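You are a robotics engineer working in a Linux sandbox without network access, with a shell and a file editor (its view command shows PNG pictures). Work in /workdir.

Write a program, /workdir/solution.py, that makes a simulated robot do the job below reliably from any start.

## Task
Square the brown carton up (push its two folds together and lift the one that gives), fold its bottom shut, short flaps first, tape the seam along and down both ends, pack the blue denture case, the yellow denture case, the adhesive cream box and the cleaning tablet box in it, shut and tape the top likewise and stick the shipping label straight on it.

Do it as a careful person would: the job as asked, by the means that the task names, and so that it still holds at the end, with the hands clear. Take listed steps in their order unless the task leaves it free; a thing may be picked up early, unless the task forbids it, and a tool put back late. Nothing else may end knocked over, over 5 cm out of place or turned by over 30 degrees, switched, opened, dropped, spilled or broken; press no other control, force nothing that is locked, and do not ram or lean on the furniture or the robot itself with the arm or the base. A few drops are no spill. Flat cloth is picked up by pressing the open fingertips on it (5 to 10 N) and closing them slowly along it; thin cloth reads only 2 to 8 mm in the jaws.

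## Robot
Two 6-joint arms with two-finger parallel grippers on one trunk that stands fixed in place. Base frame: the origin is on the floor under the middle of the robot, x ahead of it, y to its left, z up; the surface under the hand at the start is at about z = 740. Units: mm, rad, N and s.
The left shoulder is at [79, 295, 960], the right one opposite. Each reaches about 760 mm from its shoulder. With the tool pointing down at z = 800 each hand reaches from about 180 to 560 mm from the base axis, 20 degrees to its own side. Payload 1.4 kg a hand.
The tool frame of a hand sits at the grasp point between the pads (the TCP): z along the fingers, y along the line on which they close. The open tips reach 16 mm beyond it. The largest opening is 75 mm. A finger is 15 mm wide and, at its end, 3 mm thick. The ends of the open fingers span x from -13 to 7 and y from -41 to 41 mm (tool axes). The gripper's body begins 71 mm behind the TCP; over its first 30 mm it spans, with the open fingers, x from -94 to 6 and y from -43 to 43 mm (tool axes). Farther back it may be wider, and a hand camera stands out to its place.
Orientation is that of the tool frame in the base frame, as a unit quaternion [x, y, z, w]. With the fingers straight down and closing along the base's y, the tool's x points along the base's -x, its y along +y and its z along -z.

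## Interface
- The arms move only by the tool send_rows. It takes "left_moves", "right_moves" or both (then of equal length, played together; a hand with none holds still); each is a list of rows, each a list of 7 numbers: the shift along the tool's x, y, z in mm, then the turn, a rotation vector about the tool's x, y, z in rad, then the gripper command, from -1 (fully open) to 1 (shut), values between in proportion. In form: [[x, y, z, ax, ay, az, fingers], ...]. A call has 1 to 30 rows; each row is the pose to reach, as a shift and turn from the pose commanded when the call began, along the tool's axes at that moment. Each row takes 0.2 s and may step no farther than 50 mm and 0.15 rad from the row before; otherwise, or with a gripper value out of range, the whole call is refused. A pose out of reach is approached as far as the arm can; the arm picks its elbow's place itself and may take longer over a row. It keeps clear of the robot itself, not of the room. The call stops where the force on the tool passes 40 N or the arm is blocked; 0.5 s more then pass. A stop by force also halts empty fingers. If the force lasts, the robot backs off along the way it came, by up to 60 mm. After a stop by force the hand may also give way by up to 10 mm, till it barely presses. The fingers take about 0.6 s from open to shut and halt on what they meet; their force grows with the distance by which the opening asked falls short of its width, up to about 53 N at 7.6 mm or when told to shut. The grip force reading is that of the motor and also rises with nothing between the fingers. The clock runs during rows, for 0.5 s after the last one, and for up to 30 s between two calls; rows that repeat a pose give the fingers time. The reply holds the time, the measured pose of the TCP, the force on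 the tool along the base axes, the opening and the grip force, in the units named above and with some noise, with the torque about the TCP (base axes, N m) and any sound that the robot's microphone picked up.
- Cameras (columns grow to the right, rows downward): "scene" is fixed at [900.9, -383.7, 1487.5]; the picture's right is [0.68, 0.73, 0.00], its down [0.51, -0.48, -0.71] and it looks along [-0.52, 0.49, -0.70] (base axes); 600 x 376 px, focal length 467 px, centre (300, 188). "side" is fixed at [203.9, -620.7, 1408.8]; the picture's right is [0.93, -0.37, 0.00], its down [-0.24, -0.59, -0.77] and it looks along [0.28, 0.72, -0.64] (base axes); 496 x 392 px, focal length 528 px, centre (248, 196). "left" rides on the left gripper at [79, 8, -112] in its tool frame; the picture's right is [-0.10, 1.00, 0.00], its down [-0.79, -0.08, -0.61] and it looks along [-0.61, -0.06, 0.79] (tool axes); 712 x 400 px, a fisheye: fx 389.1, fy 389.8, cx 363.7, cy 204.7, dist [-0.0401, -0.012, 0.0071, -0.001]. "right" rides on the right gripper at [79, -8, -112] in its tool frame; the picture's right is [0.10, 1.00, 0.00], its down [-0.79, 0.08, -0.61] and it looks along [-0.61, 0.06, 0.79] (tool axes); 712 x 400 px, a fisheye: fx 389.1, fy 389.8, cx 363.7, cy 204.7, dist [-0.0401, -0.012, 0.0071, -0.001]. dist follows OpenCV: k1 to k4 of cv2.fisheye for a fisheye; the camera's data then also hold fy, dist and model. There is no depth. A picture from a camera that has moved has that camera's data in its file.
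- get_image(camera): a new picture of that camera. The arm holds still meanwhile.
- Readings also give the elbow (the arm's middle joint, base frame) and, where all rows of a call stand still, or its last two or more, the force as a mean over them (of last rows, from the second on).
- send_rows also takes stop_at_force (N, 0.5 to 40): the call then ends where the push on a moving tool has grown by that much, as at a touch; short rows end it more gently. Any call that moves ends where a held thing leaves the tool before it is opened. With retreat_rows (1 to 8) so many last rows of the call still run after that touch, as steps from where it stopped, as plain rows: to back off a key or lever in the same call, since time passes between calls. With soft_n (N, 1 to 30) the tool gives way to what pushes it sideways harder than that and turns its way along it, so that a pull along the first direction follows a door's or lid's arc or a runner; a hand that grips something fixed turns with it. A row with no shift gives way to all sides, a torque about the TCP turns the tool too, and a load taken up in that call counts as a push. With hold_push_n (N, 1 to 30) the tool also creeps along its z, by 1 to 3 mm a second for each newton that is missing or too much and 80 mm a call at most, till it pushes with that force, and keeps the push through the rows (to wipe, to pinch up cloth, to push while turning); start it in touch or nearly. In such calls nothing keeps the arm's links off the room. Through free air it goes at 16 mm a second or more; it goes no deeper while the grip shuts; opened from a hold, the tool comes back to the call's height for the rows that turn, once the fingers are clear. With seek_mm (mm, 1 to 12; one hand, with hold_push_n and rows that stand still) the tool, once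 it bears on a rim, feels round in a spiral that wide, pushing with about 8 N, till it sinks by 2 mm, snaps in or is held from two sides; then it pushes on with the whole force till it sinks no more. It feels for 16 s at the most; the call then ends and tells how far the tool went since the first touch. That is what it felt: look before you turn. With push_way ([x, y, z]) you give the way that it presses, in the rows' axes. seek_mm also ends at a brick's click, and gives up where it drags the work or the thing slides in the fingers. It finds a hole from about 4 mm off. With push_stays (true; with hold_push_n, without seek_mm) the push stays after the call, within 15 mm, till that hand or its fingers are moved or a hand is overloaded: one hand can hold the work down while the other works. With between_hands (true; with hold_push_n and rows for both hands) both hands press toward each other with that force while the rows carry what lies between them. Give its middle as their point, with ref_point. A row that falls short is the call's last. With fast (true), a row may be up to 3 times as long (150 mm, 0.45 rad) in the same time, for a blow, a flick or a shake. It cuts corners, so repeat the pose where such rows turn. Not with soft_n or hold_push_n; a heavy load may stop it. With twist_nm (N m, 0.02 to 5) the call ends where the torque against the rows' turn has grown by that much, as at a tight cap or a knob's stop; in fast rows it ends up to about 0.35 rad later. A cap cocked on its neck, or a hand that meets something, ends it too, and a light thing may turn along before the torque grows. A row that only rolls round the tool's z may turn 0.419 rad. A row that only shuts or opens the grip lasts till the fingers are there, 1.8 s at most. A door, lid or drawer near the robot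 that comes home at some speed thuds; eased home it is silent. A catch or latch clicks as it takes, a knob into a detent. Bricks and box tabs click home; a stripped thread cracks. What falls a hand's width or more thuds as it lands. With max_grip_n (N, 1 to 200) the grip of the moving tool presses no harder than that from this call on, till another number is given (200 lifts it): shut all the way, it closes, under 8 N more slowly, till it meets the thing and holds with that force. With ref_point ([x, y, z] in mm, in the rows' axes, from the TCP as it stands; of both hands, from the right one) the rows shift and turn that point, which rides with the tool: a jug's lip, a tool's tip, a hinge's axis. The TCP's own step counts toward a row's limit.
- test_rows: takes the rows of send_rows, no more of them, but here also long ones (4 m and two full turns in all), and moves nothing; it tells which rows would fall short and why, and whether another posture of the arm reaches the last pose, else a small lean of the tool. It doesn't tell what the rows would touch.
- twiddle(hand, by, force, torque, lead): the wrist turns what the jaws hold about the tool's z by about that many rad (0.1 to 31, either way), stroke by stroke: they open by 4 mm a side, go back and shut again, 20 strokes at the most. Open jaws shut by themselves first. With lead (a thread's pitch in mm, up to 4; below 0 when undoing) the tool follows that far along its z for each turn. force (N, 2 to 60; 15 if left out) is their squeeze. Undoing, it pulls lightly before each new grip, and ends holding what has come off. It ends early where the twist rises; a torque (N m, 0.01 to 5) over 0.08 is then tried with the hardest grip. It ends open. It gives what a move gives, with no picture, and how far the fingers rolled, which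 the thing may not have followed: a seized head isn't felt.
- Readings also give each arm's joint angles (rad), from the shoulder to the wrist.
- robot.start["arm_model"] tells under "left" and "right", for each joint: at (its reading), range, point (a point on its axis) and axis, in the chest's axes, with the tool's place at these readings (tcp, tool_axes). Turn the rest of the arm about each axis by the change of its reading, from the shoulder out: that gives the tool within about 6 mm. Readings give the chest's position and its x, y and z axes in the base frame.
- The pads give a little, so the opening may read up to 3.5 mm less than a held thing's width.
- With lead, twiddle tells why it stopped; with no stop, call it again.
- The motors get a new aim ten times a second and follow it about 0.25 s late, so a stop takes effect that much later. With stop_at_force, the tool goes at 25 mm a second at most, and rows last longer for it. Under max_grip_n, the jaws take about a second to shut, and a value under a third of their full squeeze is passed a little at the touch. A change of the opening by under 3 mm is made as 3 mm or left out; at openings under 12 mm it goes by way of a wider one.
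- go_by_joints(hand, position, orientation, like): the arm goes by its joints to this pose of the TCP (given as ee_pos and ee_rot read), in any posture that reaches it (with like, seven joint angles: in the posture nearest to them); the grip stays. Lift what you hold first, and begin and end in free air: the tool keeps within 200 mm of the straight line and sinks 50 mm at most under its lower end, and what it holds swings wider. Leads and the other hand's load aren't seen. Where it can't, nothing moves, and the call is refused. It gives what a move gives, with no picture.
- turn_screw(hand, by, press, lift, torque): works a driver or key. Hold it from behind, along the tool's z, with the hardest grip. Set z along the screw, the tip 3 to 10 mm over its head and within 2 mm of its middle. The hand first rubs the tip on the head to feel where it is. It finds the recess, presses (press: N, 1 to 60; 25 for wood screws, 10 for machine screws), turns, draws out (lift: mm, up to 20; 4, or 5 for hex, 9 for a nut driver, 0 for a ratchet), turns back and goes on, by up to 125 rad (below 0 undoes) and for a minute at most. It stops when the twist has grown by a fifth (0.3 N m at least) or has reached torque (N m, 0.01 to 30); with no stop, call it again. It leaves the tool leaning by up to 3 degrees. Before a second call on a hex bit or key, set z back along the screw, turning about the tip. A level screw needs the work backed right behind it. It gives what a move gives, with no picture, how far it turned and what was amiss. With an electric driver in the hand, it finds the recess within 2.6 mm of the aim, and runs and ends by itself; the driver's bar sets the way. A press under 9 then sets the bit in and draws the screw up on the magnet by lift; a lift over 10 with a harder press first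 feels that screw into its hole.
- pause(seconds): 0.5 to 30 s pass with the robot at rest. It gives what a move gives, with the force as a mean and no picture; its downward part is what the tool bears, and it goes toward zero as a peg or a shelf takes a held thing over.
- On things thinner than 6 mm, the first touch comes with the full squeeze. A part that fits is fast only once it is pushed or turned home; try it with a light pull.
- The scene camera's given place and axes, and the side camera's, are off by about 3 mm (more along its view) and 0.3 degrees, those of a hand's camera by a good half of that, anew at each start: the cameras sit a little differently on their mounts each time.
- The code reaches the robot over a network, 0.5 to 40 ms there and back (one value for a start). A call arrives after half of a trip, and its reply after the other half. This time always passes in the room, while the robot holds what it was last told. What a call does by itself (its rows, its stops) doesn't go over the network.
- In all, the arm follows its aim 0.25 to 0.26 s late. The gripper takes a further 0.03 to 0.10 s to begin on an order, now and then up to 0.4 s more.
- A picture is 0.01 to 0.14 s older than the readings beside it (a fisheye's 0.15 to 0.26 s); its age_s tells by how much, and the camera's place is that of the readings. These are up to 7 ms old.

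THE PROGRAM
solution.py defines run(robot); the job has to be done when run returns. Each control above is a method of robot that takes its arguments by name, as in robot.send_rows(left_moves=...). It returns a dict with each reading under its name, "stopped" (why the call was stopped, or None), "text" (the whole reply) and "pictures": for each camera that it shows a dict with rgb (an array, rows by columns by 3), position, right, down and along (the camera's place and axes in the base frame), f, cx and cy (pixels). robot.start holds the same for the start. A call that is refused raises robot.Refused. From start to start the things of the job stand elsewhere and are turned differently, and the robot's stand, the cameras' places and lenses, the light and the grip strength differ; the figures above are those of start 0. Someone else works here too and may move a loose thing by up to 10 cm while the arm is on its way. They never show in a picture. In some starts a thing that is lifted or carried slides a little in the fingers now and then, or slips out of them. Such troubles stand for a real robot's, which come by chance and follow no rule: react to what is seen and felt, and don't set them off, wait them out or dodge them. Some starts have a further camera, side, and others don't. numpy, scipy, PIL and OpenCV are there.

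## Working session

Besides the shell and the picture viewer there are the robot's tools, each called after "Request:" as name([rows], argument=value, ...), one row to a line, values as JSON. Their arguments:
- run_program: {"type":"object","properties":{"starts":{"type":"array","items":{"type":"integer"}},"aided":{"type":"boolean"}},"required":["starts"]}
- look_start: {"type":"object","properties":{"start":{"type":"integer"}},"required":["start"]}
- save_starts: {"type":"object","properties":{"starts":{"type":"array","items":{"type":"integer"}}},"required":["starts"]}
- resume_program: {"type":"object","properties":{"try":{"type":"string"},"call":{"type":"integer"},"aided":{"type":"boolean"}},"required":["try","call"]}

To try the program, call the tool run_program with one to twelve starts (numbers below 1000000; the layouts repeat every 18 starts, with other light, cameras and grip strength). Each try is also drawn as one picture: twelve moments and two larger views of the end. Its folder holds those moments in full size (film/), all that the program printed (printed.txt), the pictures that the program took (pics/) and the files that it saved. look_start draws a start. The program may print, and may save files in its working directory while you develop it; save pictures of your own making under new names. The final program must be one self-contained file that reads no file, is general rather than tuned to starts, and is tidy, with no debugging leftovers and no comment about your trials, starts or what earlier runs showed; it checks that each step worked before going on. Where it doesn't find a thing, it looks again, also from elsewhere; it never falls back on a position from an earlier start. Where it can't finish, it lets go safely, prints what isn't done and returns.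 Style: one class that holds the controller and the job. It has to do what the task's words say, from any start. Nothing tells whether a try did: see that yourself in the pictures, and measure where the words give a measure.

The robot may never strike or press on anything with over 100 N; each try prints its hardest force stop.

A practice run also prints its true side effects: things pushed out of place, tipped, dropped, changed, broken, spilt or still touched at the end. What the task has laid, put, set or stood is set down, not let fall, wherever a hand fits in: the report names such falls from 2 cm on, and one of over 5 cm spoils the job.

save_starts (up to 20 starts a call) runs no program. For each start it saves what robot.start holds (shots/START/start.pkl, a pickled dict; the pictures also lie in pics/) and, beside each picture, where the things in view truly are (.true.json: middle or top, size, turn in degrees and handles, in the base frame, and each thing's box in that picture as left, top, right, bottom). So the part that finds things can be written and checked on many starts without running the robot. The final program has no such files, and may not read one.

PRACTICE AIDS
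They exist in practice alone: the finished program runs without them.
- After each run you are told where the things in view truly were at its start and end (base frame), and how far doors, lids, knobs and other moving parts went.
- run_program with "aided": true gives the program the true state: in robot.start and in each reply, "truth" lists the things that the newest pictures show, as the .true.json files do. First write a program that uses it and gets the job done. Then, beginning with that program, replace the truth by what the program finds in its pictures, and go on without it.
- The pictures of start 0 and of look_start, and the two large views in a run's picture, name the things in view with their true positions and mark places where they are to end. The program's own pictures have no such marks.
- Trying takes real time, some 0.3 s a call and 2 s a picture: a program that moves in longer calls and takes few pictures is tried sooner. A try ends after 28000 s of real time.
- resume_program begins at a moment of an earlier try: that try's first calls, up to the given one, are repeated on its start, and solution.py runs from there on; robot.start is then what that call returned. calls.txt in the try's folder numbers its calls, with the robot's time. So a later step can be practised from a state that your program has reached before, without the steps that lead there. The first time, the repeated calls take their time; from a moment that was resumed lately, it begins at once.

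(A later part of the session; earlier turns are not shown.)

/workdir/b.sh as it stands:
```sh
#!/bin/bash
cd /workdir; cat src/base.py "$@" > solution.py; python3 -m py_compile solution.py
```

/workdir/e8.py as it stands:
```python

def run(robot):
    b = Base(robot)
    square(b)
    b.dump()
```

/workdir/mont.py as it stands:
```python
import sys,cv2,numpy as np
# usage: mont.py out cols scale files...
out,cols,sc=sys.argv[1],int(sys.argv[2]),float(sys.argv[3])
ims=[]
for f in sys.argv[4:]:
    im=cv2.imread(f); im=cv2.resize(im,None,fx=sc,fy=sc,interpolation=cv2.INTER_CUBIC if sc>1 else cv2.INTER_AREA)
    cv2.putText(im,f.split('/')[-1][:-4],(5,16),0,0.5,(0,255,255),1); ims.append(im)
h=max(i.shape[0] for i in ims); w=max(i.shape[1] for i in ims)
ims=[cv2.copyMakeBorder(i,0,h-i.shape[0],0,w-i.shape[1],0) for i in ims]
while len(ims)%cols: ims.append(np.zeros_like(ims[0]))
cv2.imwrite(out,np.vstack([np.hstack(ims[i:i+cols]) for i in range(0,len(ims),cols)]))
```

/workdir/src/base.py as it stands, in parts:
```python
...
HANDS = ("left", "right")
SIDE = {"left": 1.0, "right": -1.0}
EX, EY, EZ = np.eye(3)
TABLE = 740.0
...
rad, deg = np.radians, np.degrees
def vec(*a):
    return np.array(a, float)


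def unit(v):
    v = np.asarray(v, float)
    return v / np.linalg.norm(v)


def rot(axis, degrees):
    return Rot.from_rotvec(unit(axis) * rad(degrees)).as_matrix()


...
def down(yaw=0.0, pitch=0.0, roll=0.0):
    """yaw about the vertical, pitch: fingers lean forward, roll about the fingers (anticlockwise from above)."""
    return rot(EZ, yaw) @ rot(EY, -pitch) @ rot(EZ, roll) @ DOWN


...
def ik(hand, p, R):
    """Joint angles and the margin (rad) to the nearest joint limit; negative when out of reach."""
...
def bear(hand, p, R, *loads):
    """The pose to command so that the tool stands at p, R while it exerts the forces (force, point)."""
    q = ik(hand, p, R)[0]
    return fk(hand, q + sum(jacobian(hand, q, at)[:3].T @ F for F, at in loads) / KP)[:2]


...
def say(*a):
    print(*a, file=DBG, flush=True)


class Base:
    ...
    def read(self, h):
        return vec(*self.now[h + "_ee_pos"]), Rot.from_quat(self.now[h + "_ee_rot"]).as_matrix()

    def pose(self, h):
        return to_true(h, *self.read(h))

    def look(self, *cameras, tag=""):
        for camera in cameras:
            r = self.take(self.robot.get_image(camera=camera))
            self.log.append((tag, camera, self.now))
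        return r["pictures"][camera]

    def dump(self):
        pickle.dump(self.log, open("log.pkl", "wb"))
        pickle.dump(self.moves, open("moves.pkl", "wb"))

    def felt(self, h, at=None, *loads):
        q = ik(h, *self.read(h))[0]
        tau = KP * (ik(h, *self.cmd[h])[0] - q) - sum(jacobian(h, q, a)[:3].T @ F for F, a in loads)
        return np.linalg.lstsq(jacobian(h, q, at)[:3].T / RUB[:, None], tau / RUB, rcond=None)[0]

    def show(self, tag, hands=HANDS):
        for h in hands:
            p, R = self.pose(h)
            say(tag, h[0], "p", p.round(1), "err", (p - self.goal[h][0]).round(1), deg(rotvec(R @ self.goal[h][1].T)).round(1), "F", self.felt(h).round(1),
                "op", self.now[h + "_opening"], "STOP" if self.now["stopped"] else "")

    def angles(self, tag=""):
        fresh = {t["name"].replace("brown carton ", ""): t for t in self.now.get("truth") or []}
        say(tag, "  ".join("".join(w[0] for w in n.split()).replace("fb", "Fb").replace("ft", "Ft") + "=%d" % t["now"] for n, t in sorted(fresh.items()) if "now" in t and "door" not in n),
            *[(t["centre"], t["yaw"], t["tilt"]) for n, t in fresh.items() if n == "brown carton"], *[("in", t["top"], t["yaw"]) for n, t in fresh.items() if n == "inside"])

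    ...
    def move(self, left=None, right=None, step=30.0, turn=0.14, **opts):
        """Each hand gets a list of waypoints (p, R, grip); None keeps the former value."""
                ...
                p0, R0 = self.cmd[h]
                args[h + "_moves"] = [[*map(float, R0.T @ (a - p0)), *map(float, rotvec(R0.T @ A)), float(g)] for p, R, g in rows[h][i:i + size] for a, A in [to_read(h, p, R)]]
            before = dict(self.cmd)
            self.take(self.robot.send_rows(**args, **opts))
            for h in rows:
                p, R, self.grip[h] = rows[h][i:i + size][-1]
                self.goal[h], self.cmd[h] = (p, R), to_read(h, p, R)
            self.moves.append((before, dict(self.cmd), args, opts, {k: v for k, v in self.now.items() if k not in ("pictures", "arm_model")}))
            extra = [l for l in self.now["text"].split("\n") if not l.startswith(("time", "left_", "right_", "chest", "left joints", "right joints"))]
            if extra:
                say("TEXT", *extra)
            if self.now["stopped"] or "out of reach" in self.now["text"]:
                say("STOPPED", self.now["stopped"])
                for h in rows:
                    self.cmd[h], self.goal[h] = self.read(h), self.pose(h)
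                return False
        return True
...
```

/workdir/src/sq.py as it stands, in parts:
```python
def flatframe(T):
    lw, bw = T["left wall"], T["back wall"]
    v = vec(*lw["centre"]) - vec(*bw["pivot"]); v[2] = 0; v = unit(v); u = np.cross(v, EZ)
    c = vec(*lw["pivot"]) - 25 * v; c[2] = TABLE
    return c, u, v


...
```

View /workdir/v/a.png

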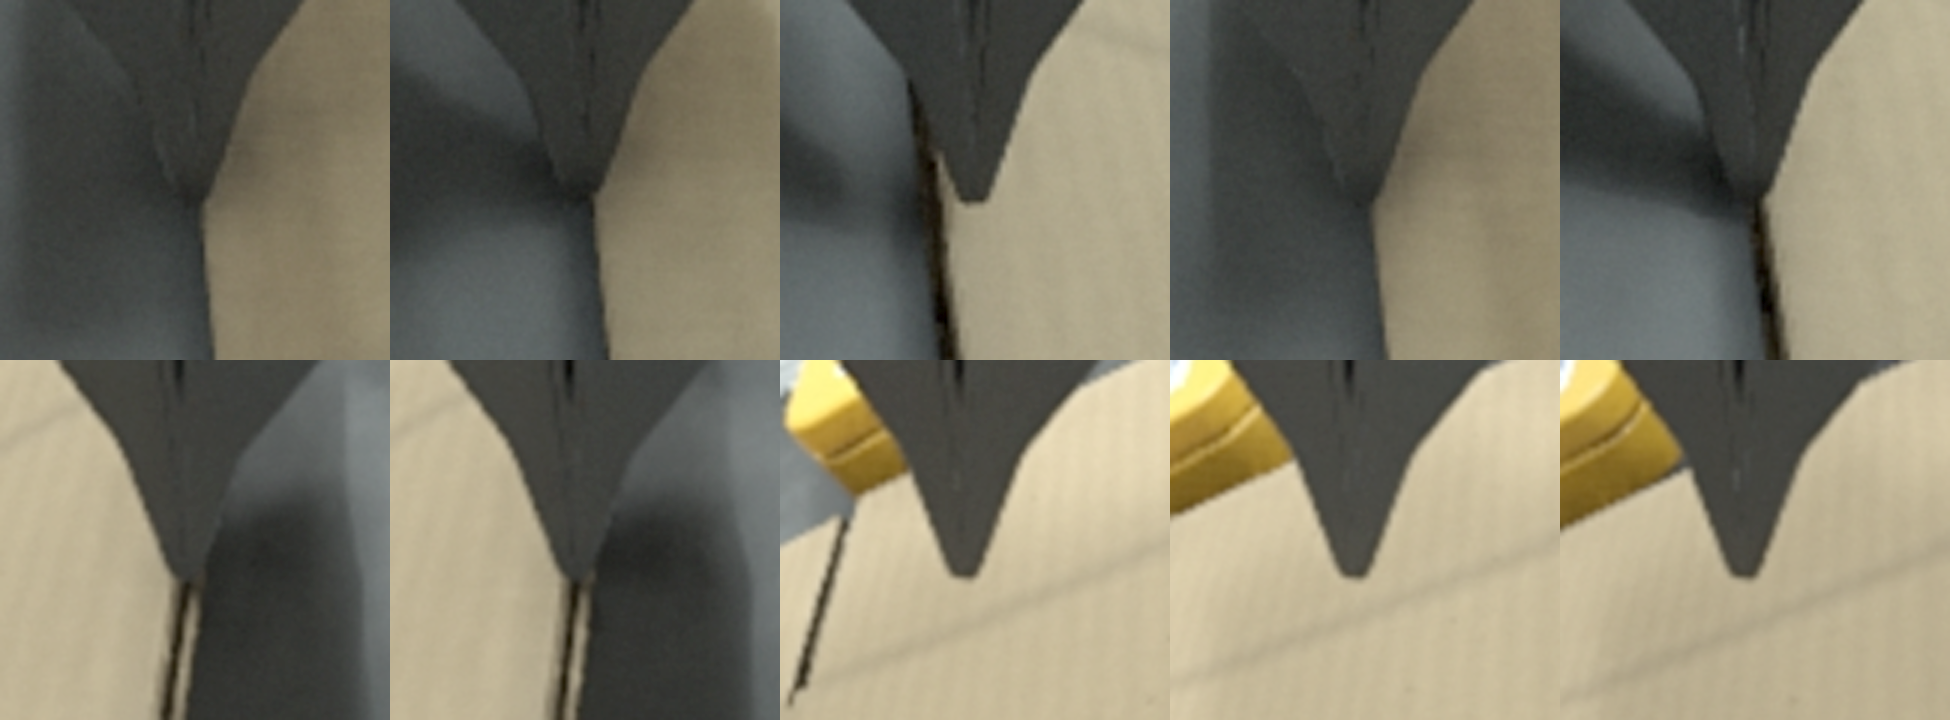

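```bash
cd /workdir && cat > e11.py <<'EOF'

def run(robot):
    b = Base(robot)
    TIP = vec(0, 0, 16)
    tip = lambda h: b.pose(h)[0] + b.pose(h)[1] @ TIP
    at = lambda h, t, R, F=(0, 0, 0): bear(h, t - R @ TIP, R, (vec(*F), t))
    for tl, zl, Q, tr, zr in ((-30, 1.5, 2, 30, 6), (-30, 0, 6, 30, 4), (-30, 3, 3, 30, 7.5), (10, 2, 20, 30, 5), (-30, 0, 6, -10, 2)):
        b.look("scene", "side")
        c, u, v = flatframe(b.truth)
        yaw = deg(np.arctan2(u[1], u[0]))
        R = {"left": rot(u, tl) @ down(yaw, 10), "right": rot(u, tr) @ down(yaw, 20)}
        P = {h: c + v * 190 * SIDE[h] for h in HANDS}
        b.move(**{h: at(h, P[h] + EZ * 60, R[h]) + (1,) for h in HANDS})
        b.move(**{h: at(h, P[h], R[h], (0, 0, -4)) for h in HANDS}, step=15)
        z0 = {h: tip(h)[2] for h in HANDS}
        Z = {"left": z0["left"] + zl, "right": z0["right"] + zr}
        off = {h: 0.0 for h in HANDS}
        for y in (187, 184, 181, 178, 174, 170, 166, 162):
            b.move(**{h: at(h, (c + v * y * SIDE[h]) * vec(1, 1, 0) + EZ * (Z[h] + off[h]), R[h]) for h in HANDS}, step=5)
            for h in HANDS:
                off[h] += 0.7 * (Z[h] - tip(h)[2])
        say("try", tl, zl, Q, tr, zr, "z0", vec(*z0.values()), vec(*[(tip(h) - c) @ v for h in HANDS]), vec(*[tip(h)[2] - z0[h] for h in HANDS]))
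        T = {h: tip(h) for h in HANDS}
        b.move(left=at("left", T["left"], R["left"], -7 * v - Q * EZ * 0.3), right=at("right", T["right"], R["right"], 8 * v - EZ), step=8)
        b.move(right=at("right", T["right"] + EZ * 30, R["right"], 8 * v), step=8)
        b.look("left", "right")
        for f in (12, 18, 24, 30):
            b.move(left=at("left", T["left"], R["left"], -f * 0.9 * v - Q * EZ), right=at("right", T["right"] + EZ * 30, R["right"], f * (v - 0.08 * EZ)), step=10); b.angles(f)
            if b.truth["left wall"]["now"] > 5 or (tip("right") - c) @ v > -130:
                b.show("gave"); b.look("side"); b.angles(); b.dump()
                return
        b.show("end"); say(vec(*[tip(h)[2] - z0[h] for h in HANDS]))
        b.move(left=at("left", T["left"], R["left"]), right=at("right", T["right"], R["right"]), step=15)
        b.move(**{h: [at(h, P[h] + EZ * 10, R[h]), at(h, P[h] + EZ * 150, R[h])] for h in HANDS}); b.angles()
    b.dump()
EOF
./b.sh src/sq.py e11.py
```

```text
(no output)
```

Request:
run_program(starts=[5], aided=true)

```text
start 5: the program ran to its end; ended at 19 s after 21 calls; force stops 0; side effects: pk carton is still touched; pk carton right is still touched; pk carton left is still touched; picture: runs/015_start5/film.png
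truly, at the start (base frame, mm): blue denture case middle [568.0, 219.0, 758.0], turned -82.0 degrees; brown carton inside top [348.0, 178.0, 813.0], turned -86.0 degrees; yellow denture case middle [569.0, 84.0, 758.0], turned 11.0 degrees; adhesive cream box middle [366.0, -171.0, 752.0], turned 144.0 degrees; cleaning tablet box middle [573.0, -31.0, 757.0], turned -102.0 degrees; shipping label middle [530.0, -160.0, 815.0], turned -86.0 degrees; brown carton left bottom flap middle [308.0, 200.0, 748.0], turned to 0.0 degrees (shut 90.0, open 0.0); brown carton left wall middle [388.0, 206.0, 748.0], turned to 2.0 degrees (shut 90.0, open 0.0); brown carton front bottom flap middle [306.0, 175.0, 742.0], turned to 0.0 degrees (shut 90.0, open 0.0); brown carton left top flap middle [468.0, 211.0, 748.0], turned to 0.0 degrees (shut 90.0, open 0.0); brown carton front top flap middle [474.0, 187.0, 742.0], turned to 0.0 degrees (shut 90.0, open 0.0); brown carton back bottom flap middle [316.0, 35.0, 751.0], turned to 0.0 degrees (shut 90.0, open 0.0); brown carton back wall middle [400.0, 41.0, 751.0], turned to 178.0 degrees (shut 90.0, open 0.0); red tape gun middle [418.0, 395.0, 769.0], turned 9.0 degrees; brown carton right bottom flap middle [322.0, 10.0, 744.0], turned to -0.0 degrees (shut 90.0, open 0.0); brown carton right wall middle [402.0, 16.0, 744.0], turned to 2.0 degrees (shut 90.0, open 0.0)
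truly, at the end (base frame, mm): brown carton middle [389.0, 182.0, 742.0], turned -89.0 degrees; blue denture case middle [568.0, 219.0, 758.0], turned -82.0 degrees; brown carton inside top [347.0, 182.0, 814.0], turned -89.0 degrees; yellow denture case middle [569.0, 84.0, 758.0], turned 11.0 degrees; adhesive cream box middle [366.0, -171.0, 752.0], turned 144.0 degrees; cleaning tablet box middle [573.0, -31.0, 757.0], turned -102.0 degrees; shipping label middle [530.0, -160.0, 815.0], turned -86.0 degrees; brown carton left wall middle [388.0, 209.0, 760.0], turned to 12.1 degrees (shut 90.0, open 0.0); brown carton right wall middle [391.0, 18.0, 757.0], turned to 12.1 degrees (shut 90.0, open 0.0); brown carton back wall middle [391.0, 45.0, 775.0], turned to 167.9 degrees (shut 90.0, open 0.0); brown carton left top flap middle [468.0, 211.0, 760.0], turned to -0.0 degrees (shut 90.0, open 0.0); brown carton right bottom flap middle [311.0, 17.0, 756.0], turned to -0.0 degrees (shut 90.0, open 0.0); brown carton left bottom flap middle [308.0, 208.0, 760.0], turned to -0.0 degrees (shut 90.0, open 0.0); brown carton right top flap middle [471.0, 20.0, 756.0], turned to -0.0 degrees (shut 90.0, open 0.0); red tape gun middle [418.0, 395.0, 769.0], turned 9.0 degrees; brown carton back bottom flap middle [307.0, 44.0, 775.0], turned to -0.0 degrees (shut 90.0, open 0.0)
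truly, parts that move: brown carton left bottom flap turns from 90 (shut) to 0 (open) degrees: 0 at the start, 0 to 0 on the way, -0 at the end; brown carton left wall turns from 90 (shut) to 0 (open) degrees: 2 at the start, 2 to 12.1 on the way, 12.1 at the end; brown carton front bottom flap turns from 90 (shut) to 0 (open) degrees: 0 at the start, 0 to 0 on the way, 0 at the end; brown carton left top flap turns from 90 (shut) to 0 (open) degrees: 0 at the start, 0 to 0 on the way, -0 at the end; brown carton front top flap turns from 90 (shut) to 0 (open) degrees: 0 at the start, 0 to 0 on the way, 0 at the end; brown carton back bottom flap turns from 90 (shut) to 0 (open) degrees: 0 at the start, 0 to 0 on the way, -0 at the end; brown carton back wall turns from 90 (shut) to 0 (open) degrees: 178 at the start, 167.9 to 178 on the way, 167.9 at the end; brown carton right bottom flap turns from 90 (shut) to 0 (open) degrees: -0 at the start, -0 to -0 on the way, -0 at the end
```

```bash
cd /workdir && cut -c1-200 runs/015_start5/dbg.txt; python3 - <<'EOF'
import cv2,glob,numpy as np
ims=[]
for h in ('left','right'):
    fs=sorted(glob.glob(f'runs/015_start5/pics/*{h}.png'))[1:]
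    ims.append(np.hstack([cv2.resize(cv2.imread(f)[100:220,300:430],None,fx=3,fy=3,interpolation=cv2.INTER_CUBIC)[::-1,::-1] for f in fs]))
cv2.imwrite('v/a.png',(255*(np.hstack(ims)/255.)**0.7).astype(np.uint8))
EOF
```

```text
try -30 1.5 2 30 6 z0 [737.86 742.93] [ 174.14 -169.4 ] [1.72 6.38]
12 bbf=0  bw=178  Ftf=0  lbf=0  ltf=0  lw=2  rbf=0  rw=2 ([389.0, 181.0, 749.0], -86.0, 4) ('in', [347.0, 184.0, 820.0], -86.0)
18 bbf=0  bw=178  Ftf=0  lbf=0  ltf=0  lw=2  rbf=0  rw=2 ([388.0, 181.0, 748.0], -87.0, 4) ('in', [346.0, 184.0, 820.0], -87.0)
24 bbf=0  bw=178  Ftf=0  lbf=0  ltf=0  lw=2  rbf=0  rw=2 ([387.0, 182.0, 748.0], -88.0, 4) ('in', [345.0, 185.0, 820.0], -88.0)
30 bbf=0  bw=167  Ftf=0  lbf=0  ltf=0  lw=12  rbf=0  rw=12 ([389.0, 182.0, 742.0], -89.0, 0) ('in', [347.0, 182.0, 814.0], -89.0)
gave l p [383.9 287.2 754.2] err [ 33.   86.9 -42.2] [25.3 -8.   2.4] F [  0.9 -27.1   1.4] op 0.0 
gave r p [385.1 -52.5 790.5] err [ 25.4 -93.3 -75. ] [-22.5   2.2 -14.7] F [-2.9 27.3  1.2] op 0.0 
 bbf=0  bw=167  Ftf=0  lbf=0  ltf=0  lw=12  rbf=0  rw=12 ([389.0, 182.0, 742.0], -89.0, 0) ('in', [347.0, 182.0, 814.0], -89.0)
```

View /workdir/v/a.png

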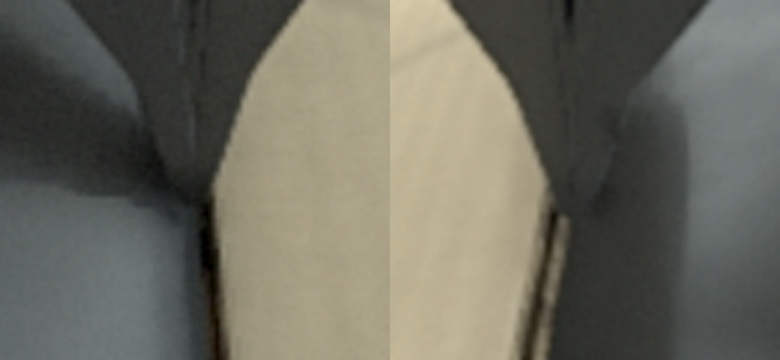

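```bash
cd /workdir
python3 - <<'EOF'
import cv2,glob,numpy as np
fs=['runs/013_start5/pics/%s.png'%n for n in sorted(x.split('/')[-1][:-4] for x in glob.glob('runs/013_start5/pics/*.png'))[-2:]]+['runs/009_start5/pics/004_left.png','runs/010_start5/pics/000_left.png']
ims=[cv2.resize(cv2.imread(f),None,fx=1.4,fy=1.4,interpolation=cv2.INTER_CUBIC)[::-1,::-1] for f in fs]
cv2.imwrite('v/a.png',np.vstack([np.hstack(ims[:2]),np.hstack(ims[2:])]))
EOF
```

```text
(no output)
```

View /workdir/v/a.png

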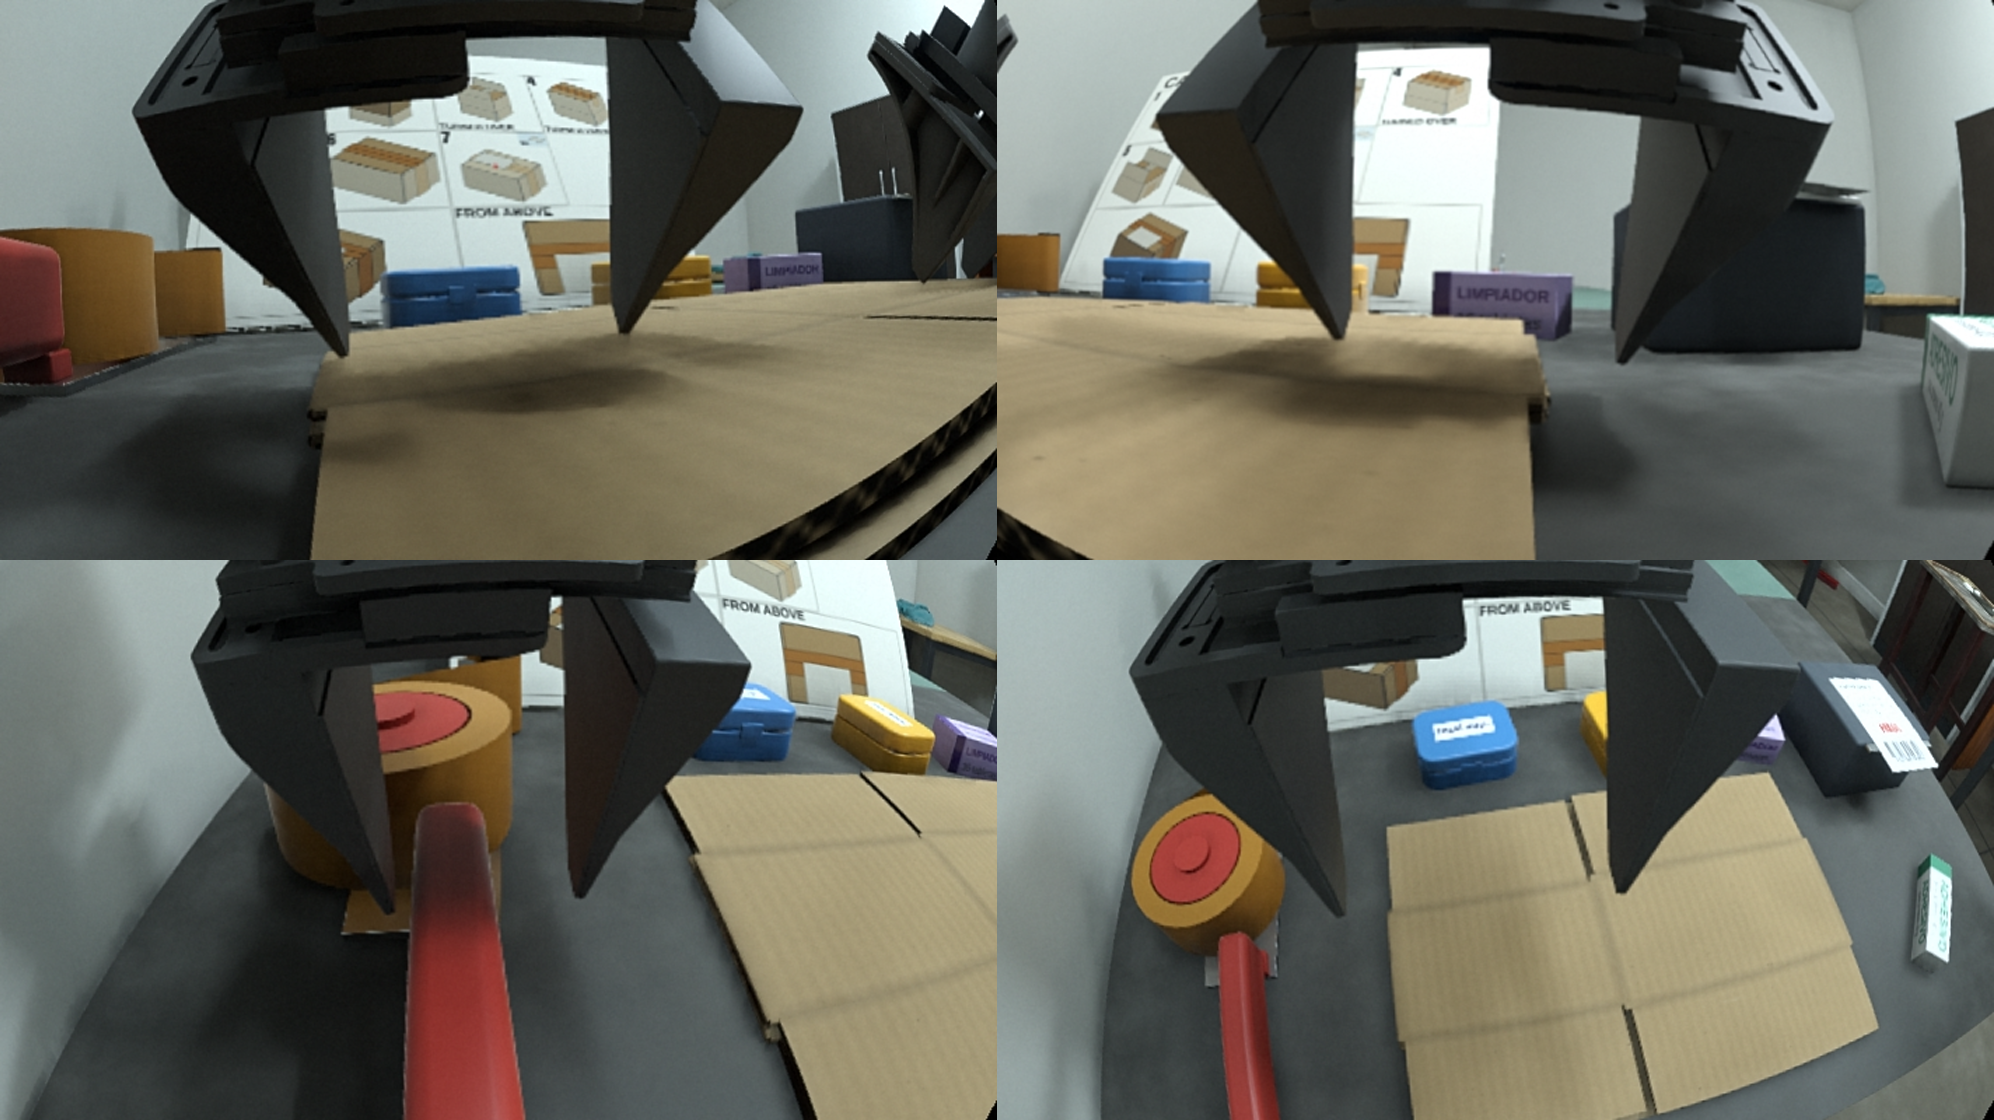

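```bash
cd /workdir && cat > src/sq.py <<'EOF'

TIP = vec(0, 0, 16)


def flatframe(T):
    f = T["front bottom flap"]
    v = vec(*f["axis"]); v[2] = 0; v = unit(v); u = np.cross(v, EZ)
    c = vec(*f["pivot"]) + 48 * u - 70 * v; c[2] = TABLE
    return c, u, v


def gcmd(opening):
    return 2 * (75 - opening) / 75 - 1


def at(h, t, R, F=(0, 0, 0), off=TIP):
    return bear(h, t - R @ off, R, (vec(*F), t))


def square(b, top=146):
    tip = lambda h, off=TIP: b.pose(h)[0] + b.pose(h)[1] @ off
    c, u, v = flatframe(b.truth)
    yaw = deg(np.arctan2(u[1], u[0]))
    RP = down(yaw, 10, 90)
    if ik("left", c - 120 * u + 100 * v, RP)[1] < 0.1:
        RP = down(yaw, 10, -90)
    RR = rot(u, 20) @ down(yaw, 25)
    FI = vec(0, -20, 16)
    Rt = lambda y, z, fy=0, fz=0: at("right", c + v * y + EZ * z, RR, v * fy + EZ * fz, FI)
    P = c - 140 * u + 100 * v
    b.move(left=at("left", P + EZ * 80, RP) + (1,), right=Rt(-190, 80) + (gcmd(40),))
    b.move(left=at("left", P, RP, (0, 0, -4)), right=Rt(-190, 0, 0, -2), step=15); b.show("down")
    z0 = tip("left")[2]; off = 0
    for x in (3, 6, 10, 14, 19, 24, 28):
        b.move(left=at("left", (P + u * x) * vec(1, 1, 0) + EZ * (z0 + 5.5 + off), RP), step=5)
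        off += 0.7 * (z0 + 5.5 - tip("left")[2])
    say("height", tip("left")[2] - z0)
    T = tip("left")
    b.move(left=at("left", T - 2.5 * EZ, RP, (0, 0, -8)), step=5); say("pinned", tip("left")[2] - z0); b.show("pin", ["left"]); b.look("left"); b.angles()
    b.move(right=Rt(-165, 2, 3, -1), step=5); b.show("in"); b.angles()
    arc = lambda a, s=0, fy=0, fz=0: Rt(-25 - s - 140 * np.cos(rad(a)) - 14 * np.clip(-np.cos(rad(a)), 0, 1) / max(np.sin(rad(a)), 0.5), 140 * np.sin(rad(a)) - 3, fy, fz)
    for a in (10, 20, 35):
        b.move(right=arc(a, 0, 3, 1), step=8); b.show(a); b.angles()
    b.look("left", "side")
    RL = rot(u, -25) @ down(yaw, 15)
    L = lambda y, z, fy=0, fz=0: at("left", c + v * y + EZ * z, RL, v * fy + EZ * fz)
    b.move(right=arc(35))
    b.move(left=[at("left", T - 30 * u + 10 * EZ, RP), at("left", T - 40 * u + 90 * v + 80 * EZ, RP)], step=15); b.angles("unpinned")
    b.move(left=[L(200, 100), L(195, 0, 0, -2), L(168, 0, 0, -2)], step=15); b.angles("stop")
    b.move(right=arc(70, 0), step=10); b.show(70); b.angles()
    b.move(left=L(165 - 90, 8), right=arc(70, 90), step=15); b.show("shift"); b.angles()
    b.move(right=arc(85, 90, 1, -3), step=10); b.show(85, ["right"]); b.angles()
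    b.look("side")
    b.move(left=[L(165 - 60, 30), L(260, 200)], step=30); b.angles()
    for a in (100, 115, 130, top):
        b.move(right=arc(a, 90, 1, -2), step=10); b.show(a, ["right"]); b.angles()
    b.look("side")
    for a in (130, 110, 90):
        b.move(right=arc(a, 90, 0), step=10); b.show(a, ["right"]); b.angles()
    b.move(right=Rt(-140, 200), step=15); b.angles()
    b.look("side")
EOF
./b.sh src/sq.py e8.py
```

```text
(no output)
```

Request:
run_program(starts=[5], aided=true)

```text
start 5: the program ran to its end; ended at 46 s after 35 calls; force stops 2, the hardest at 40 N; side effects: none; picture: runs/016_start5/film.png
truly, at the start (base frame, mm): blue denture case middle [568.0, 219.0, 758.0], turned -82.0 degrees; brown carton inside top [348.0, 178.0, 813.0], turned -86.0 degrees; yellow denture case middle [569.0, 84.0, 758.0], turned 11.0 degrees; adhesive cream box middle [366.0, -171.0, 752.0], turned 144.0 degrees; cleaning tablet box middle [573.0, -31.0, 757.0], turned -102.0 degrees; shipping label middle [530.0, -160.0, 815.0], turned -86.0 degrees; brown carton left bottom flap middle [308.0, 200.0, 748.0], turned to 0.0 degrees (shut 90.0, open 0.0); brown carton left wall middle [388.0, 206.0, 748.0], turned to 2.0 degrees (shut 90.0, open 0.0); brown carton front bottom flap middle [306.0, 175.0, 742.0], turned to 0.0 degrees (shut 90.0, open 0.0); brown carton left top flap middle [468.0, 211.0, 748.0], turned to 0.0 degrees (shut 90.0, open 0.0); brown carton front top flap middle [474.0, 187.0, 742.0], turned to 0.0 degrees (shut 90.0, open 0.0); brown carton back bottom flap middle [316.0, 35.0, 751.0], turned to 0.0 degrees (shut 90.0, open 0.0); brown carton back wall middle [400.0, 41.0, 751.0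], turned to 178.0 degrees (shut 90.0, open 0.0); red tape gun middle [418.0, 395.0, 769.0], turned 9.0 degrees; brown carton right bottom flap middle [322.0, 10.0, 744.0], turned to -0.0 degrees (shut 90.0, open 0.0); brown carton right wall middle [402.0, 16.0, 744.0], turned to 2.0 degrees (shut 90.0, open 0.0)
truly, at the end (base frame, mm): brown carton middle [394.0, 142.0, 742.0], turned -85.0 degrees; blue denture case middle [568.0, 219.0, 758.0], turned -82.0 degrees; brown carton inside top [352.0, 138.0, 813.0], turned -85.0 degrees; yellow denture case middle [569.0, 84.0, 758.0], turned 11.0 degrees; adhesive cream box middle [366.0, -171.0, 752.0], turned 144.0 degrees; cleaning tablet box middle [573.0, -31.0, 757.0], turned -102.0 degrees; shipping label middle [530.0, -160.0, 815.0], turned -86.0 degrees; brown carton back wall middle [407.0, 3.0, 751.0], turned to 178.0 degrees (shut 90.0, open 0.0); red tape gun middle [418.0, 395.0, 769.0], turned 9.0 degrees; brown carton back bottom flap middle [324.0, -5.0, 751.0], turned to 0.0 degrees (shut 90.0, open 0.0); brown carton back top flap middle [490.0, 11.0, 751.0], turned to -0.1 degrees (shut 90.0, open 0.0); brown carton front bottom flap middle [310.0, 134.0, 742.0], turned to 0.1 degrees (shut 90.0, open 0.0); brown carton left wall middle [391.0, 167.0, 748.0], turned to 2.0 degrees (shut 90.0, open 0.0); brown carton left bottom flap middle [312.0, 159.0, 748.0], turned to -0.0 degrees (shut 90.0, open 0.0); brown carton front top flap middle [477.0, 150.0, 742.0], turned to 0.6 degrees (shut 90.0, open 0.0); label feeder middle [556.0, -158.0, 777.0], turned -86.0 degrees
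truly, parts that move: brown carton left bottom flap turns from 90 (shut) to 0 (open) degrees: 0 at the start, 0 to 0.1 on the way, -0 at the end; brown carton left wall turns from 90 (shut) to 0 (open) degrees: 2 at the start, 2 to 9.3 on the way, 2 at the end; brown carton front bottom flap turns from 90 (shut) to 0 (open) degrees: 0 at the start, 0 to 0.1 on the way, 0.1 at the end; brown carton left top flap turns from 90 (shut) to 0 (open) degrees: 0 at the start, -0.2 to 0 on the way, -0.2 at the end; brown carton front top flap turns from 90 (shut) to 0 (open) degrees: 0 at the start, 0 to 0.7 on the way, 0.6 at the end; brown carton back bottom flap turns from 90 (shut) to 0 (open) degrees: 0 at the start, 0 to 0 on the way, 0 at the end; brown carton back wall turns from 90 (shut) to 0 (open) degrees: 178 at the start, 170.7 to 178 on the way, 178 at the end; brown carton right bottom flap turns from 90 (shut) to 0 (open) degrees: -0 at the start, -0 to 0.3 on the way, 0.3 at the end
```

```bash
cd /workdir && cut -c1-180 runs/016_start5/dbg.txt | head -22; python3 mont.py v/a.png 3 1 $(ls runs/016_start5/pics/*.png | sed -n 5,7p)
```

```text
TEXT stops so far: 1, the hardest at 40 N stopped in row 6 (right hand): the force on the tool passed its limit at 40 N (the readings are from after the stop); the commanded pose i
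STOPPED stopped in row 6 (right hand): the force on the tool passed its limit at 40 N (the readings are from after the stop); the commanded pose is now the measured one
down l p [238.5 202.1 759.4] err [0. 0. 0.] [0. 0. 0.] F [0. 0. 0.] op 0.0 STOP
down r p [397.2 -67.  767.4] err [0. 0. 0.] [0. 0. 0.] F [0. 0. 0.] op 40.1 STOP
TEXT stops so far: 1, the hardest at 40 N
TEXT stops so far: 1, the hardest at 40 N
TEXT stops so far: 1, the hardest at 40 N
TEXT stops so far: 1, the hardest at 40 N
TEXT stops so far: 1, the hardest at 40 N
TEXT stops so far: 1, the hardest at 40 N
TEXT stops so far: 1, the hardest at 40 N
height 4.567968155455901
TEXT stops so far: 1, the hardest at 40 N
pinned 2.1375244945720624
pin l p [268.  204.1 761.5] err [18.2 -9.4  9.9] [-2.2 -3.6 -0.1] F [  1.3  -1.4 -10.6] op 0.0 
 bbf=0  btf=0  bw=178  Fbf=0  lbf=0  lw=2  rbf=0  rtf=0  rw=2 ([391.0, 180.0, 742.0], -86.0, 0) ('in', [349.0, 178.0, 814.0], -86.0)
TEXT stops so far: 1, the hardest at 40 N
in l p [268.1 204.2 761.5] err [18.3 -9.3  9.9] [-2.3 -3.6  0.1] F [  1.3  -1.4 -10.8] op 0.0 
in r p [396.1 -38.9 768.2] err [ -0.2 -12.8   0.8] [-1.8  0.1 -0.8] F [ 1.9  5.2 -6. ] op 40.1 
 bbf=0  btf=0  bw=178  Fbf=0  lbf=0  lw=2  rbf=0  rtf=0  rw=2 ([391.0, 181.0, 742.0], -86.0, 0) ('in', [349.0, 178.0, 814.0], -86.0)
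TEXT stops so far: 1, the hardest at 40 N
10 l p [268.2 204.2 761.5] err [18.4 -9.3  9.9] [-2.2 -3.7  0.1] F [  1.1  -1.3 -10.5] op 0.0 
```

View /workdir/v/a.png

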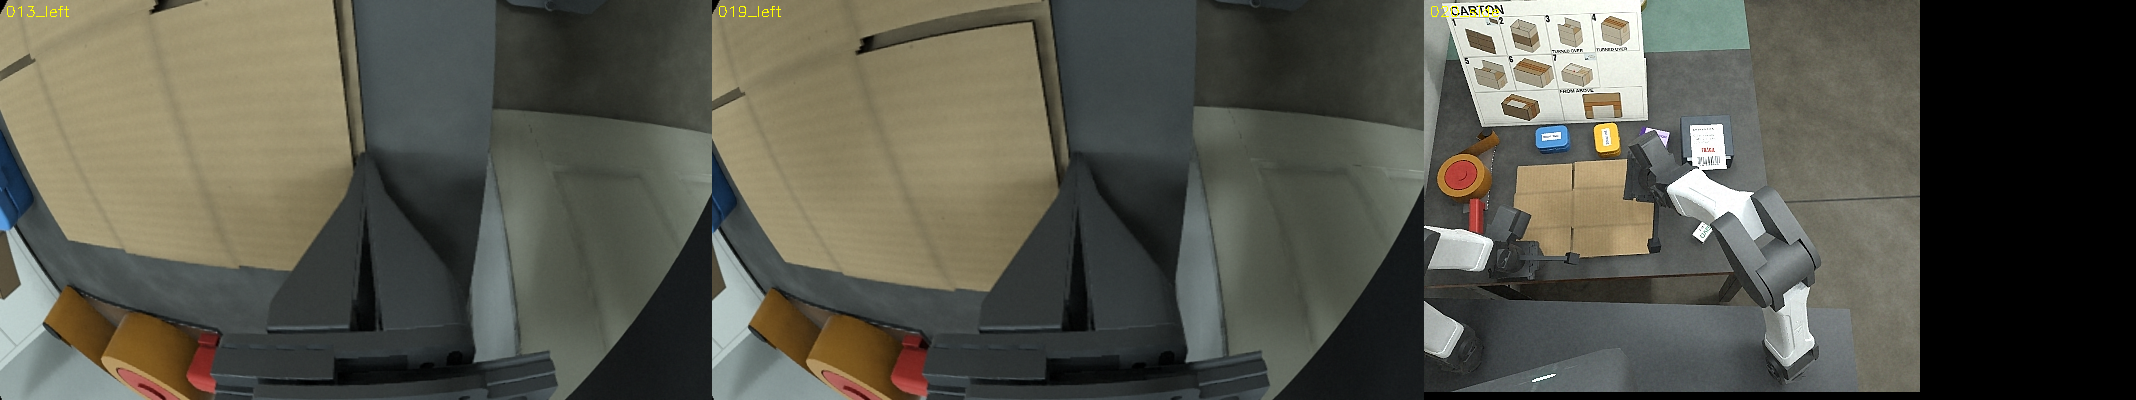

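```bash
cd /workdir && grep -v "^TEXT" runs/016_start5/dbg.txt | cut -c1-150 | sed -n 11,26p
```

```text
10 l p [268.2 204.2 761.5] err [18.4 -9.3  9.9] [-2.2 -3.7  0.1] F [  1.1  -1.3 -10.5] op 0.0 
10 r p [398.2 -37.2 776. ] err [ -4.4 -18.3 -18.7] [-3.6  1.2 -1. ] F [-2.3  0.1  5.4] op 40.3 
 bbf=0  btf=0  bw=175  Fbf=0  lbf=0  lw=4  rbf=0  rtf=0  rw=4 ([392.0, 181.0, 742.0], -86.0, 0) ('in', [350.0, 178.0, 814.0], -86.0)
20 l p [268.1 204.3 761.5] err [18.3 -9.2  9.9] [-2.3 -3.6  0.1] F [  1.4  -1.4 -10.9] op 0.0 
20 r p [396.6 -35.5 796.7] err [ -5.  -22.8 -21.7] [-4.5  1.5 -1.1] F [-2.2  1.   5.1] op 40.3 
 bbf=0  btf=0  bw=170  Fbf=0  lbf=0  lw=9  rbf=0  rtf=0  rw=9 ([391.0, 181.0, 753.0], -86.0, 5) ('in', [343.0, 178.0, 820.0], -86.0)
35 l p [264.4 205.9 758.5] err [14.6 -7.5  6.9] [-2.  -2.7  0.2] F [ 0.2 -0.1 -5.7] op 0.0 
35 r p [399.   -0.  842.5] err [-0.9 -4.4 -8.8] [-1.2  0.2 -0.2] F [-1.6 -1.2  3.3] op 40.1 
 bbf=0  btf=0  bw=178  Fbf=0  lbf=0  lw=2  rbf=0  rtf=0  rw=2 ([389.0, 198.0, 742.0], -85.0, 0) ('in', [347.0, 195.0, 813.0], -85.0)
unpinned bbf=0  btf=0  bw=178  Fbf=0  lbf=0  lw=2  rbf=0  rtf=0  rw=2 ([389.0, 198.0, 742.0], -85.0, 0) ('in', [347.0, 195.0, 813.0], -85.0)
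stop bbf=0  bw=178  Ftf=0  lbf=0  ltf=0  lw=2  rbf=0  rw=2 ([389.0, 196.0, 742.0], -85.0, 0) ('in', [347.0, 192.0, 813.0], -85.0)
70 l p [378.8 306.  754.8] err [ 4.3 19.8  4.7] [ 2.6 -0.4  1.7] F [ 3.6 -6.7 -9.7] op 0.0 
70 r p [391.8  49.  891.5] err [-0.4 -2.2  2.5] [ 0.3 -0.1  0.6] F [ 0.7  0.8 -1.6] op 40.1 
 bbf=0  bw=178  Fbf=0  Ftf=0  lbf=0  ltf=0  lw=2  rw=2 ([389.0, 196.0, 742.0], -85.0, 0) ('in', [347.0, 192.0, 813.0], -85.0)
STOPPED stopped in row 3 (left hand): the force on the tool passed its limit at 40 N (the readings are from after the stop); the commanded pose is now
shift l p [381.  294.8 757.5] err [0. 0. 0.] [0. 0. 0.] F [0. 0. 0.] op 0.0 STOP
```

```bash
cd /workdir && python3 - <<'EOF'
s=open('src/sq.py').read()
s=s[:s.index('def square')]+'''def square(b, top=146):
    tip = lambda h, off=TIP: b.pose(h)[0] + b.pose(h)[1] @ off
    c, u, v = flatframe(b.truth)
    yaw = deg(np.arctan2(u[1], u[0]))
    R = {"left": rot(u, -30) @ down(yaw, 10), "right": rot(u, 30) @ down(yaw, 20)}
    P = {h: c + v * 190 * SIDE[h] for h in HANDS}
    b.move(**{h: at(h, P[h] + EZ * 60, R[h]) + (1,) for h in HANDS})
    b.move(**{h: at(h, P[h] + EZ * 15, R[h]) for h in HANDS}, step=15)
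    b.move(**{h: at(h, P[h], R[h], (0, 0, -4)) for h in HANDS}, step=5)
    z0 = {h: tip(h)[2] for h in HANDS}
    Z = {"left": z0["left"] + 1.5, "right": z0["right"] + 6}
    off = {h: 0.0 for h in HANDS}
    for y in (187, 184, 181, 178, 174, 170, 166, 162):
        b.move(**{h: at(h, (c + v * y * SIDE[h]) * vec(1, 1, 0) + EZ * (Z[h] + off[h]), R[h]) for h in HANDS}, step=5)
        for h in HANDS:
            off[h] += 0.7 * (Z[h] - tip(h)[2])
    T = {h: tip(h) for h in HANDS}
    L = lambda y, z, fy=0, fz=0: at("left", T["left"] + v * y + EZ * z, R["left"], v * fy + EZ * fz)
    Rt = lambda y, z, fy=0, fz=0: at("right", T["right"] + v * y + EZ * z, R["right"], v * fy + EZ * fz)
    b.move(left=L(0, 0, -7, -0.6), right=Rt(0, 0, 8, -1), step=8)
    b.move(right=Rt(0, 30, 8), step=8)
    for f in (12, 16, 20, 23, 26, 29, 32, 35):
        b.move(left=L(0, 0, -f * 0.9, -2), right=Rt(0, 30, f, -0.08 * f), step=10); b.angles(f)
        if b.truth["left wall"]["now"] > 5:
            break
    arc = lambda a, s=0, fy=0, fz=0: Rt(140 - 140 * np.cos(rad(a)) - s, 140 * np.sin(rad(a)) - 5, fy, fz)
    for a, f in ((15, 18), (20, 10), (30, 5), (45, 3), (60, 2)):
        b.move(left=L(0, 0, -f, -3), right=arc(a, 0, f), step=12); b.show(a); b.angles()
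    return L, Rt, arc, c, u, v, yaw
'''
open('src/sq.py','w').write(s)
s=open('src/base.py').read()
s=s.replace('''"left joints", "right joints"))]''','''"left joints", "right joints", "stops so far"))]''')
open('src/base.py','w').write(s)
EOF
cat > e8.py <<'EOF'

def run(robot):
    b = Base(robot)
    L, Rt, arc, c, u, v, yaw = square(b)
    b.move(left=L(0, 4), right=arc(60)); 
    b.move(left=L(-90, 4), right=arc(60, 90), step=10); b.show("shift"); b.angles()
    for a in (75, 90):
        b.move(right=arc(a, 90, 1), step=10); b.show(a); b.angles()
    b.look("side", "scene")
    for a in (75, 60, 45, 30, 20):
        b.move(right=arc(a, 100), step=10); b.show(a, ["right"]); b.angles()
    b.look("side")
    b.dump()
EOF
./b.sh src/sq.py e8.py
```

```text
(no output)
```

Request:
run_program(starts=[5], aided=true)

```text
start 5: the program ran to its end; ended at 41 s after 36 calls; force stops 0; side effects: pk carton left is still touched; picture: runs/017_start5/film.png
truly, at the start (base frame, mm): blue denture case middle [568.0, 219.0, 758.0], turned -82.0 degrees; brown carton inside top [348.0, 178.0, 813.0], turned -86.0 degrees; yellow denture case middle [569.0, 84.0, 758.0], turned 11.0 degrees; adhesive cream box middle [366.0, -171.0, 752.0], turned 144.0 degrees; cleaning tablet box middle [573.0, -31.0, 757.0], turned -102.0 degrees; shipping label middle [530.0, -160.0, 815.0], turned -86.0 degrees; brown carton left bottom flap middle [308.0, 200.0, 748.0], turned to 0.0 degrees (shut 90.0, open 0.0); brown carton left wall middle [388.0, 206.0, 748.0], turned to 2.0 degrees (shut 90.0, open 0.0); brown carton front bottom flap middle [306.0, 175.0, 742.0], turned to 0.0 degrees (shut 90.0, open 0.0); brown carton left top flap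 middle [468.0, 211.0, 748.0], turned to 0.0 degrees (shut 90.0, open 0.0); brown carton front top flap middle [474.0, 187.0, 742.0], turned to 0.0 degrees (shut 90.0, open 0.0); brown carton back bottom flap middle [316.0, 35.0, 751.0], turned to 0.0 degrees (shut 90.0, open 0.0); brown carton back wall middle [400.0, 41.0, 751.0], turned to 178.0 degrees (shut 90.0, open 0.0); red tape gun middle [418.0, 395.0, 769.0], turned 9.0 degrees; brown carton right bottom flap middle [322.0, 10.0, 744.0], turned to -0.0 degrees (shut 90.0, open 0.0); brown carton right wall middle [402.0, 16.0, 744.0], turned to 2.0 degrees (shut 90.0, open 0.0)
truly, at the end (base frame, mm): brown carton middle [394.0, 98.0, 742.0], turned -87.0 degrees; blue denture case middle [568.0, 219.0, 758.0], turned -82.0 degrees; brown carton inside top [352.0, 96.0, 814.0], turned -87.0 degrees; yellow denture case middle [569.0, 84.0, 758.0], turned 11.0 degrees; adhesive cream box middle [366.0, -171.0, 752.0], turned 144.0 degrees; cleaning tablet box middle [573.0, -31.0, 757.0], turned -102.0 degrees; shipping label middle [530.0, -160.0, 815.0], turned -86.0 degrees; brown carton left wall middle [392.0, 136.0, 785.0], turned to 34.0 degrees (shut 90.0, open 0.0); brown carton right wall middle [403.0, -56.0, 782.0], turned to 34.0 degrees (shut 90.0, open 0.0); brown carton left top flap middle [472.0, 141.0, 785.0], turned to -0.0 degrees (shut 90.0, open 0.0); brown carton left bottom flap middle [312.0, 132.0, 784.0], turned to -0.0 degrees (shut 90.0, open 0.0); brown carton right top flap middle [482.0, -51.0, 782.0], turned to 0.4 degrees (shut 90.0, open 0.0); brown carton right bottom flap middle [323.0, -60.0, 781.0], turned to -0.0 degrees (shut 90.0, open 0.0); brown carton front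 top flap middle [478.0, 103.0, 742.0], turned to 0.0 degrees (shut 90.0, open 0.0); brown carton back wall middle [400.0, -18.0, 824.0], turned to 146.0 degrees (shut 90.0, open 0.0); brown carton front bottom flap middle [311.0, 94.0, 742.0], turned to 0.1 degrees (shut 90.0, open 0.0)
truly, parts that move: brown carton left bottom flap turns from 90 (shut) to 0 (open) degrees: 0 at the start, 0 to 0 on the way, -0 at the end; brown carton left wall turns from 90 (shut) to 0 (open) degrees: 2 at the start, 2 to 82.3 on the way, 34 at the end; brown carton front bottom flap turns from 90 (shut) to 0 (open) degrees: 0 at the start, 0 to 0.1 on the way, 0.1 at the end; brown carton left top flap turns from 90 (shut) to 0 (open) degrees: 0 at the start, 0 to 0 on the way, -0 at the end; brown carton front top flap turns from 90 (shut) to 0 (open) degrees: 0 at the start, 0 to 0 on the way, 0 at the end; brown carton back bottom flap turns from 90 (shut) to 0 (open) degrees: 0 at the start, 0 to 0 on the way, -0 at the end; brown carton back wall turns from 90 (shut) to 0 (open) degrees: 178 at the start, 97.7 to 178 on the way, 146 at the end; brown carton right bottom flap turns from 90 (shut) to 0 (open) degrees: -0 at the start, -0 to -0 on the way, -0 at the end
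```

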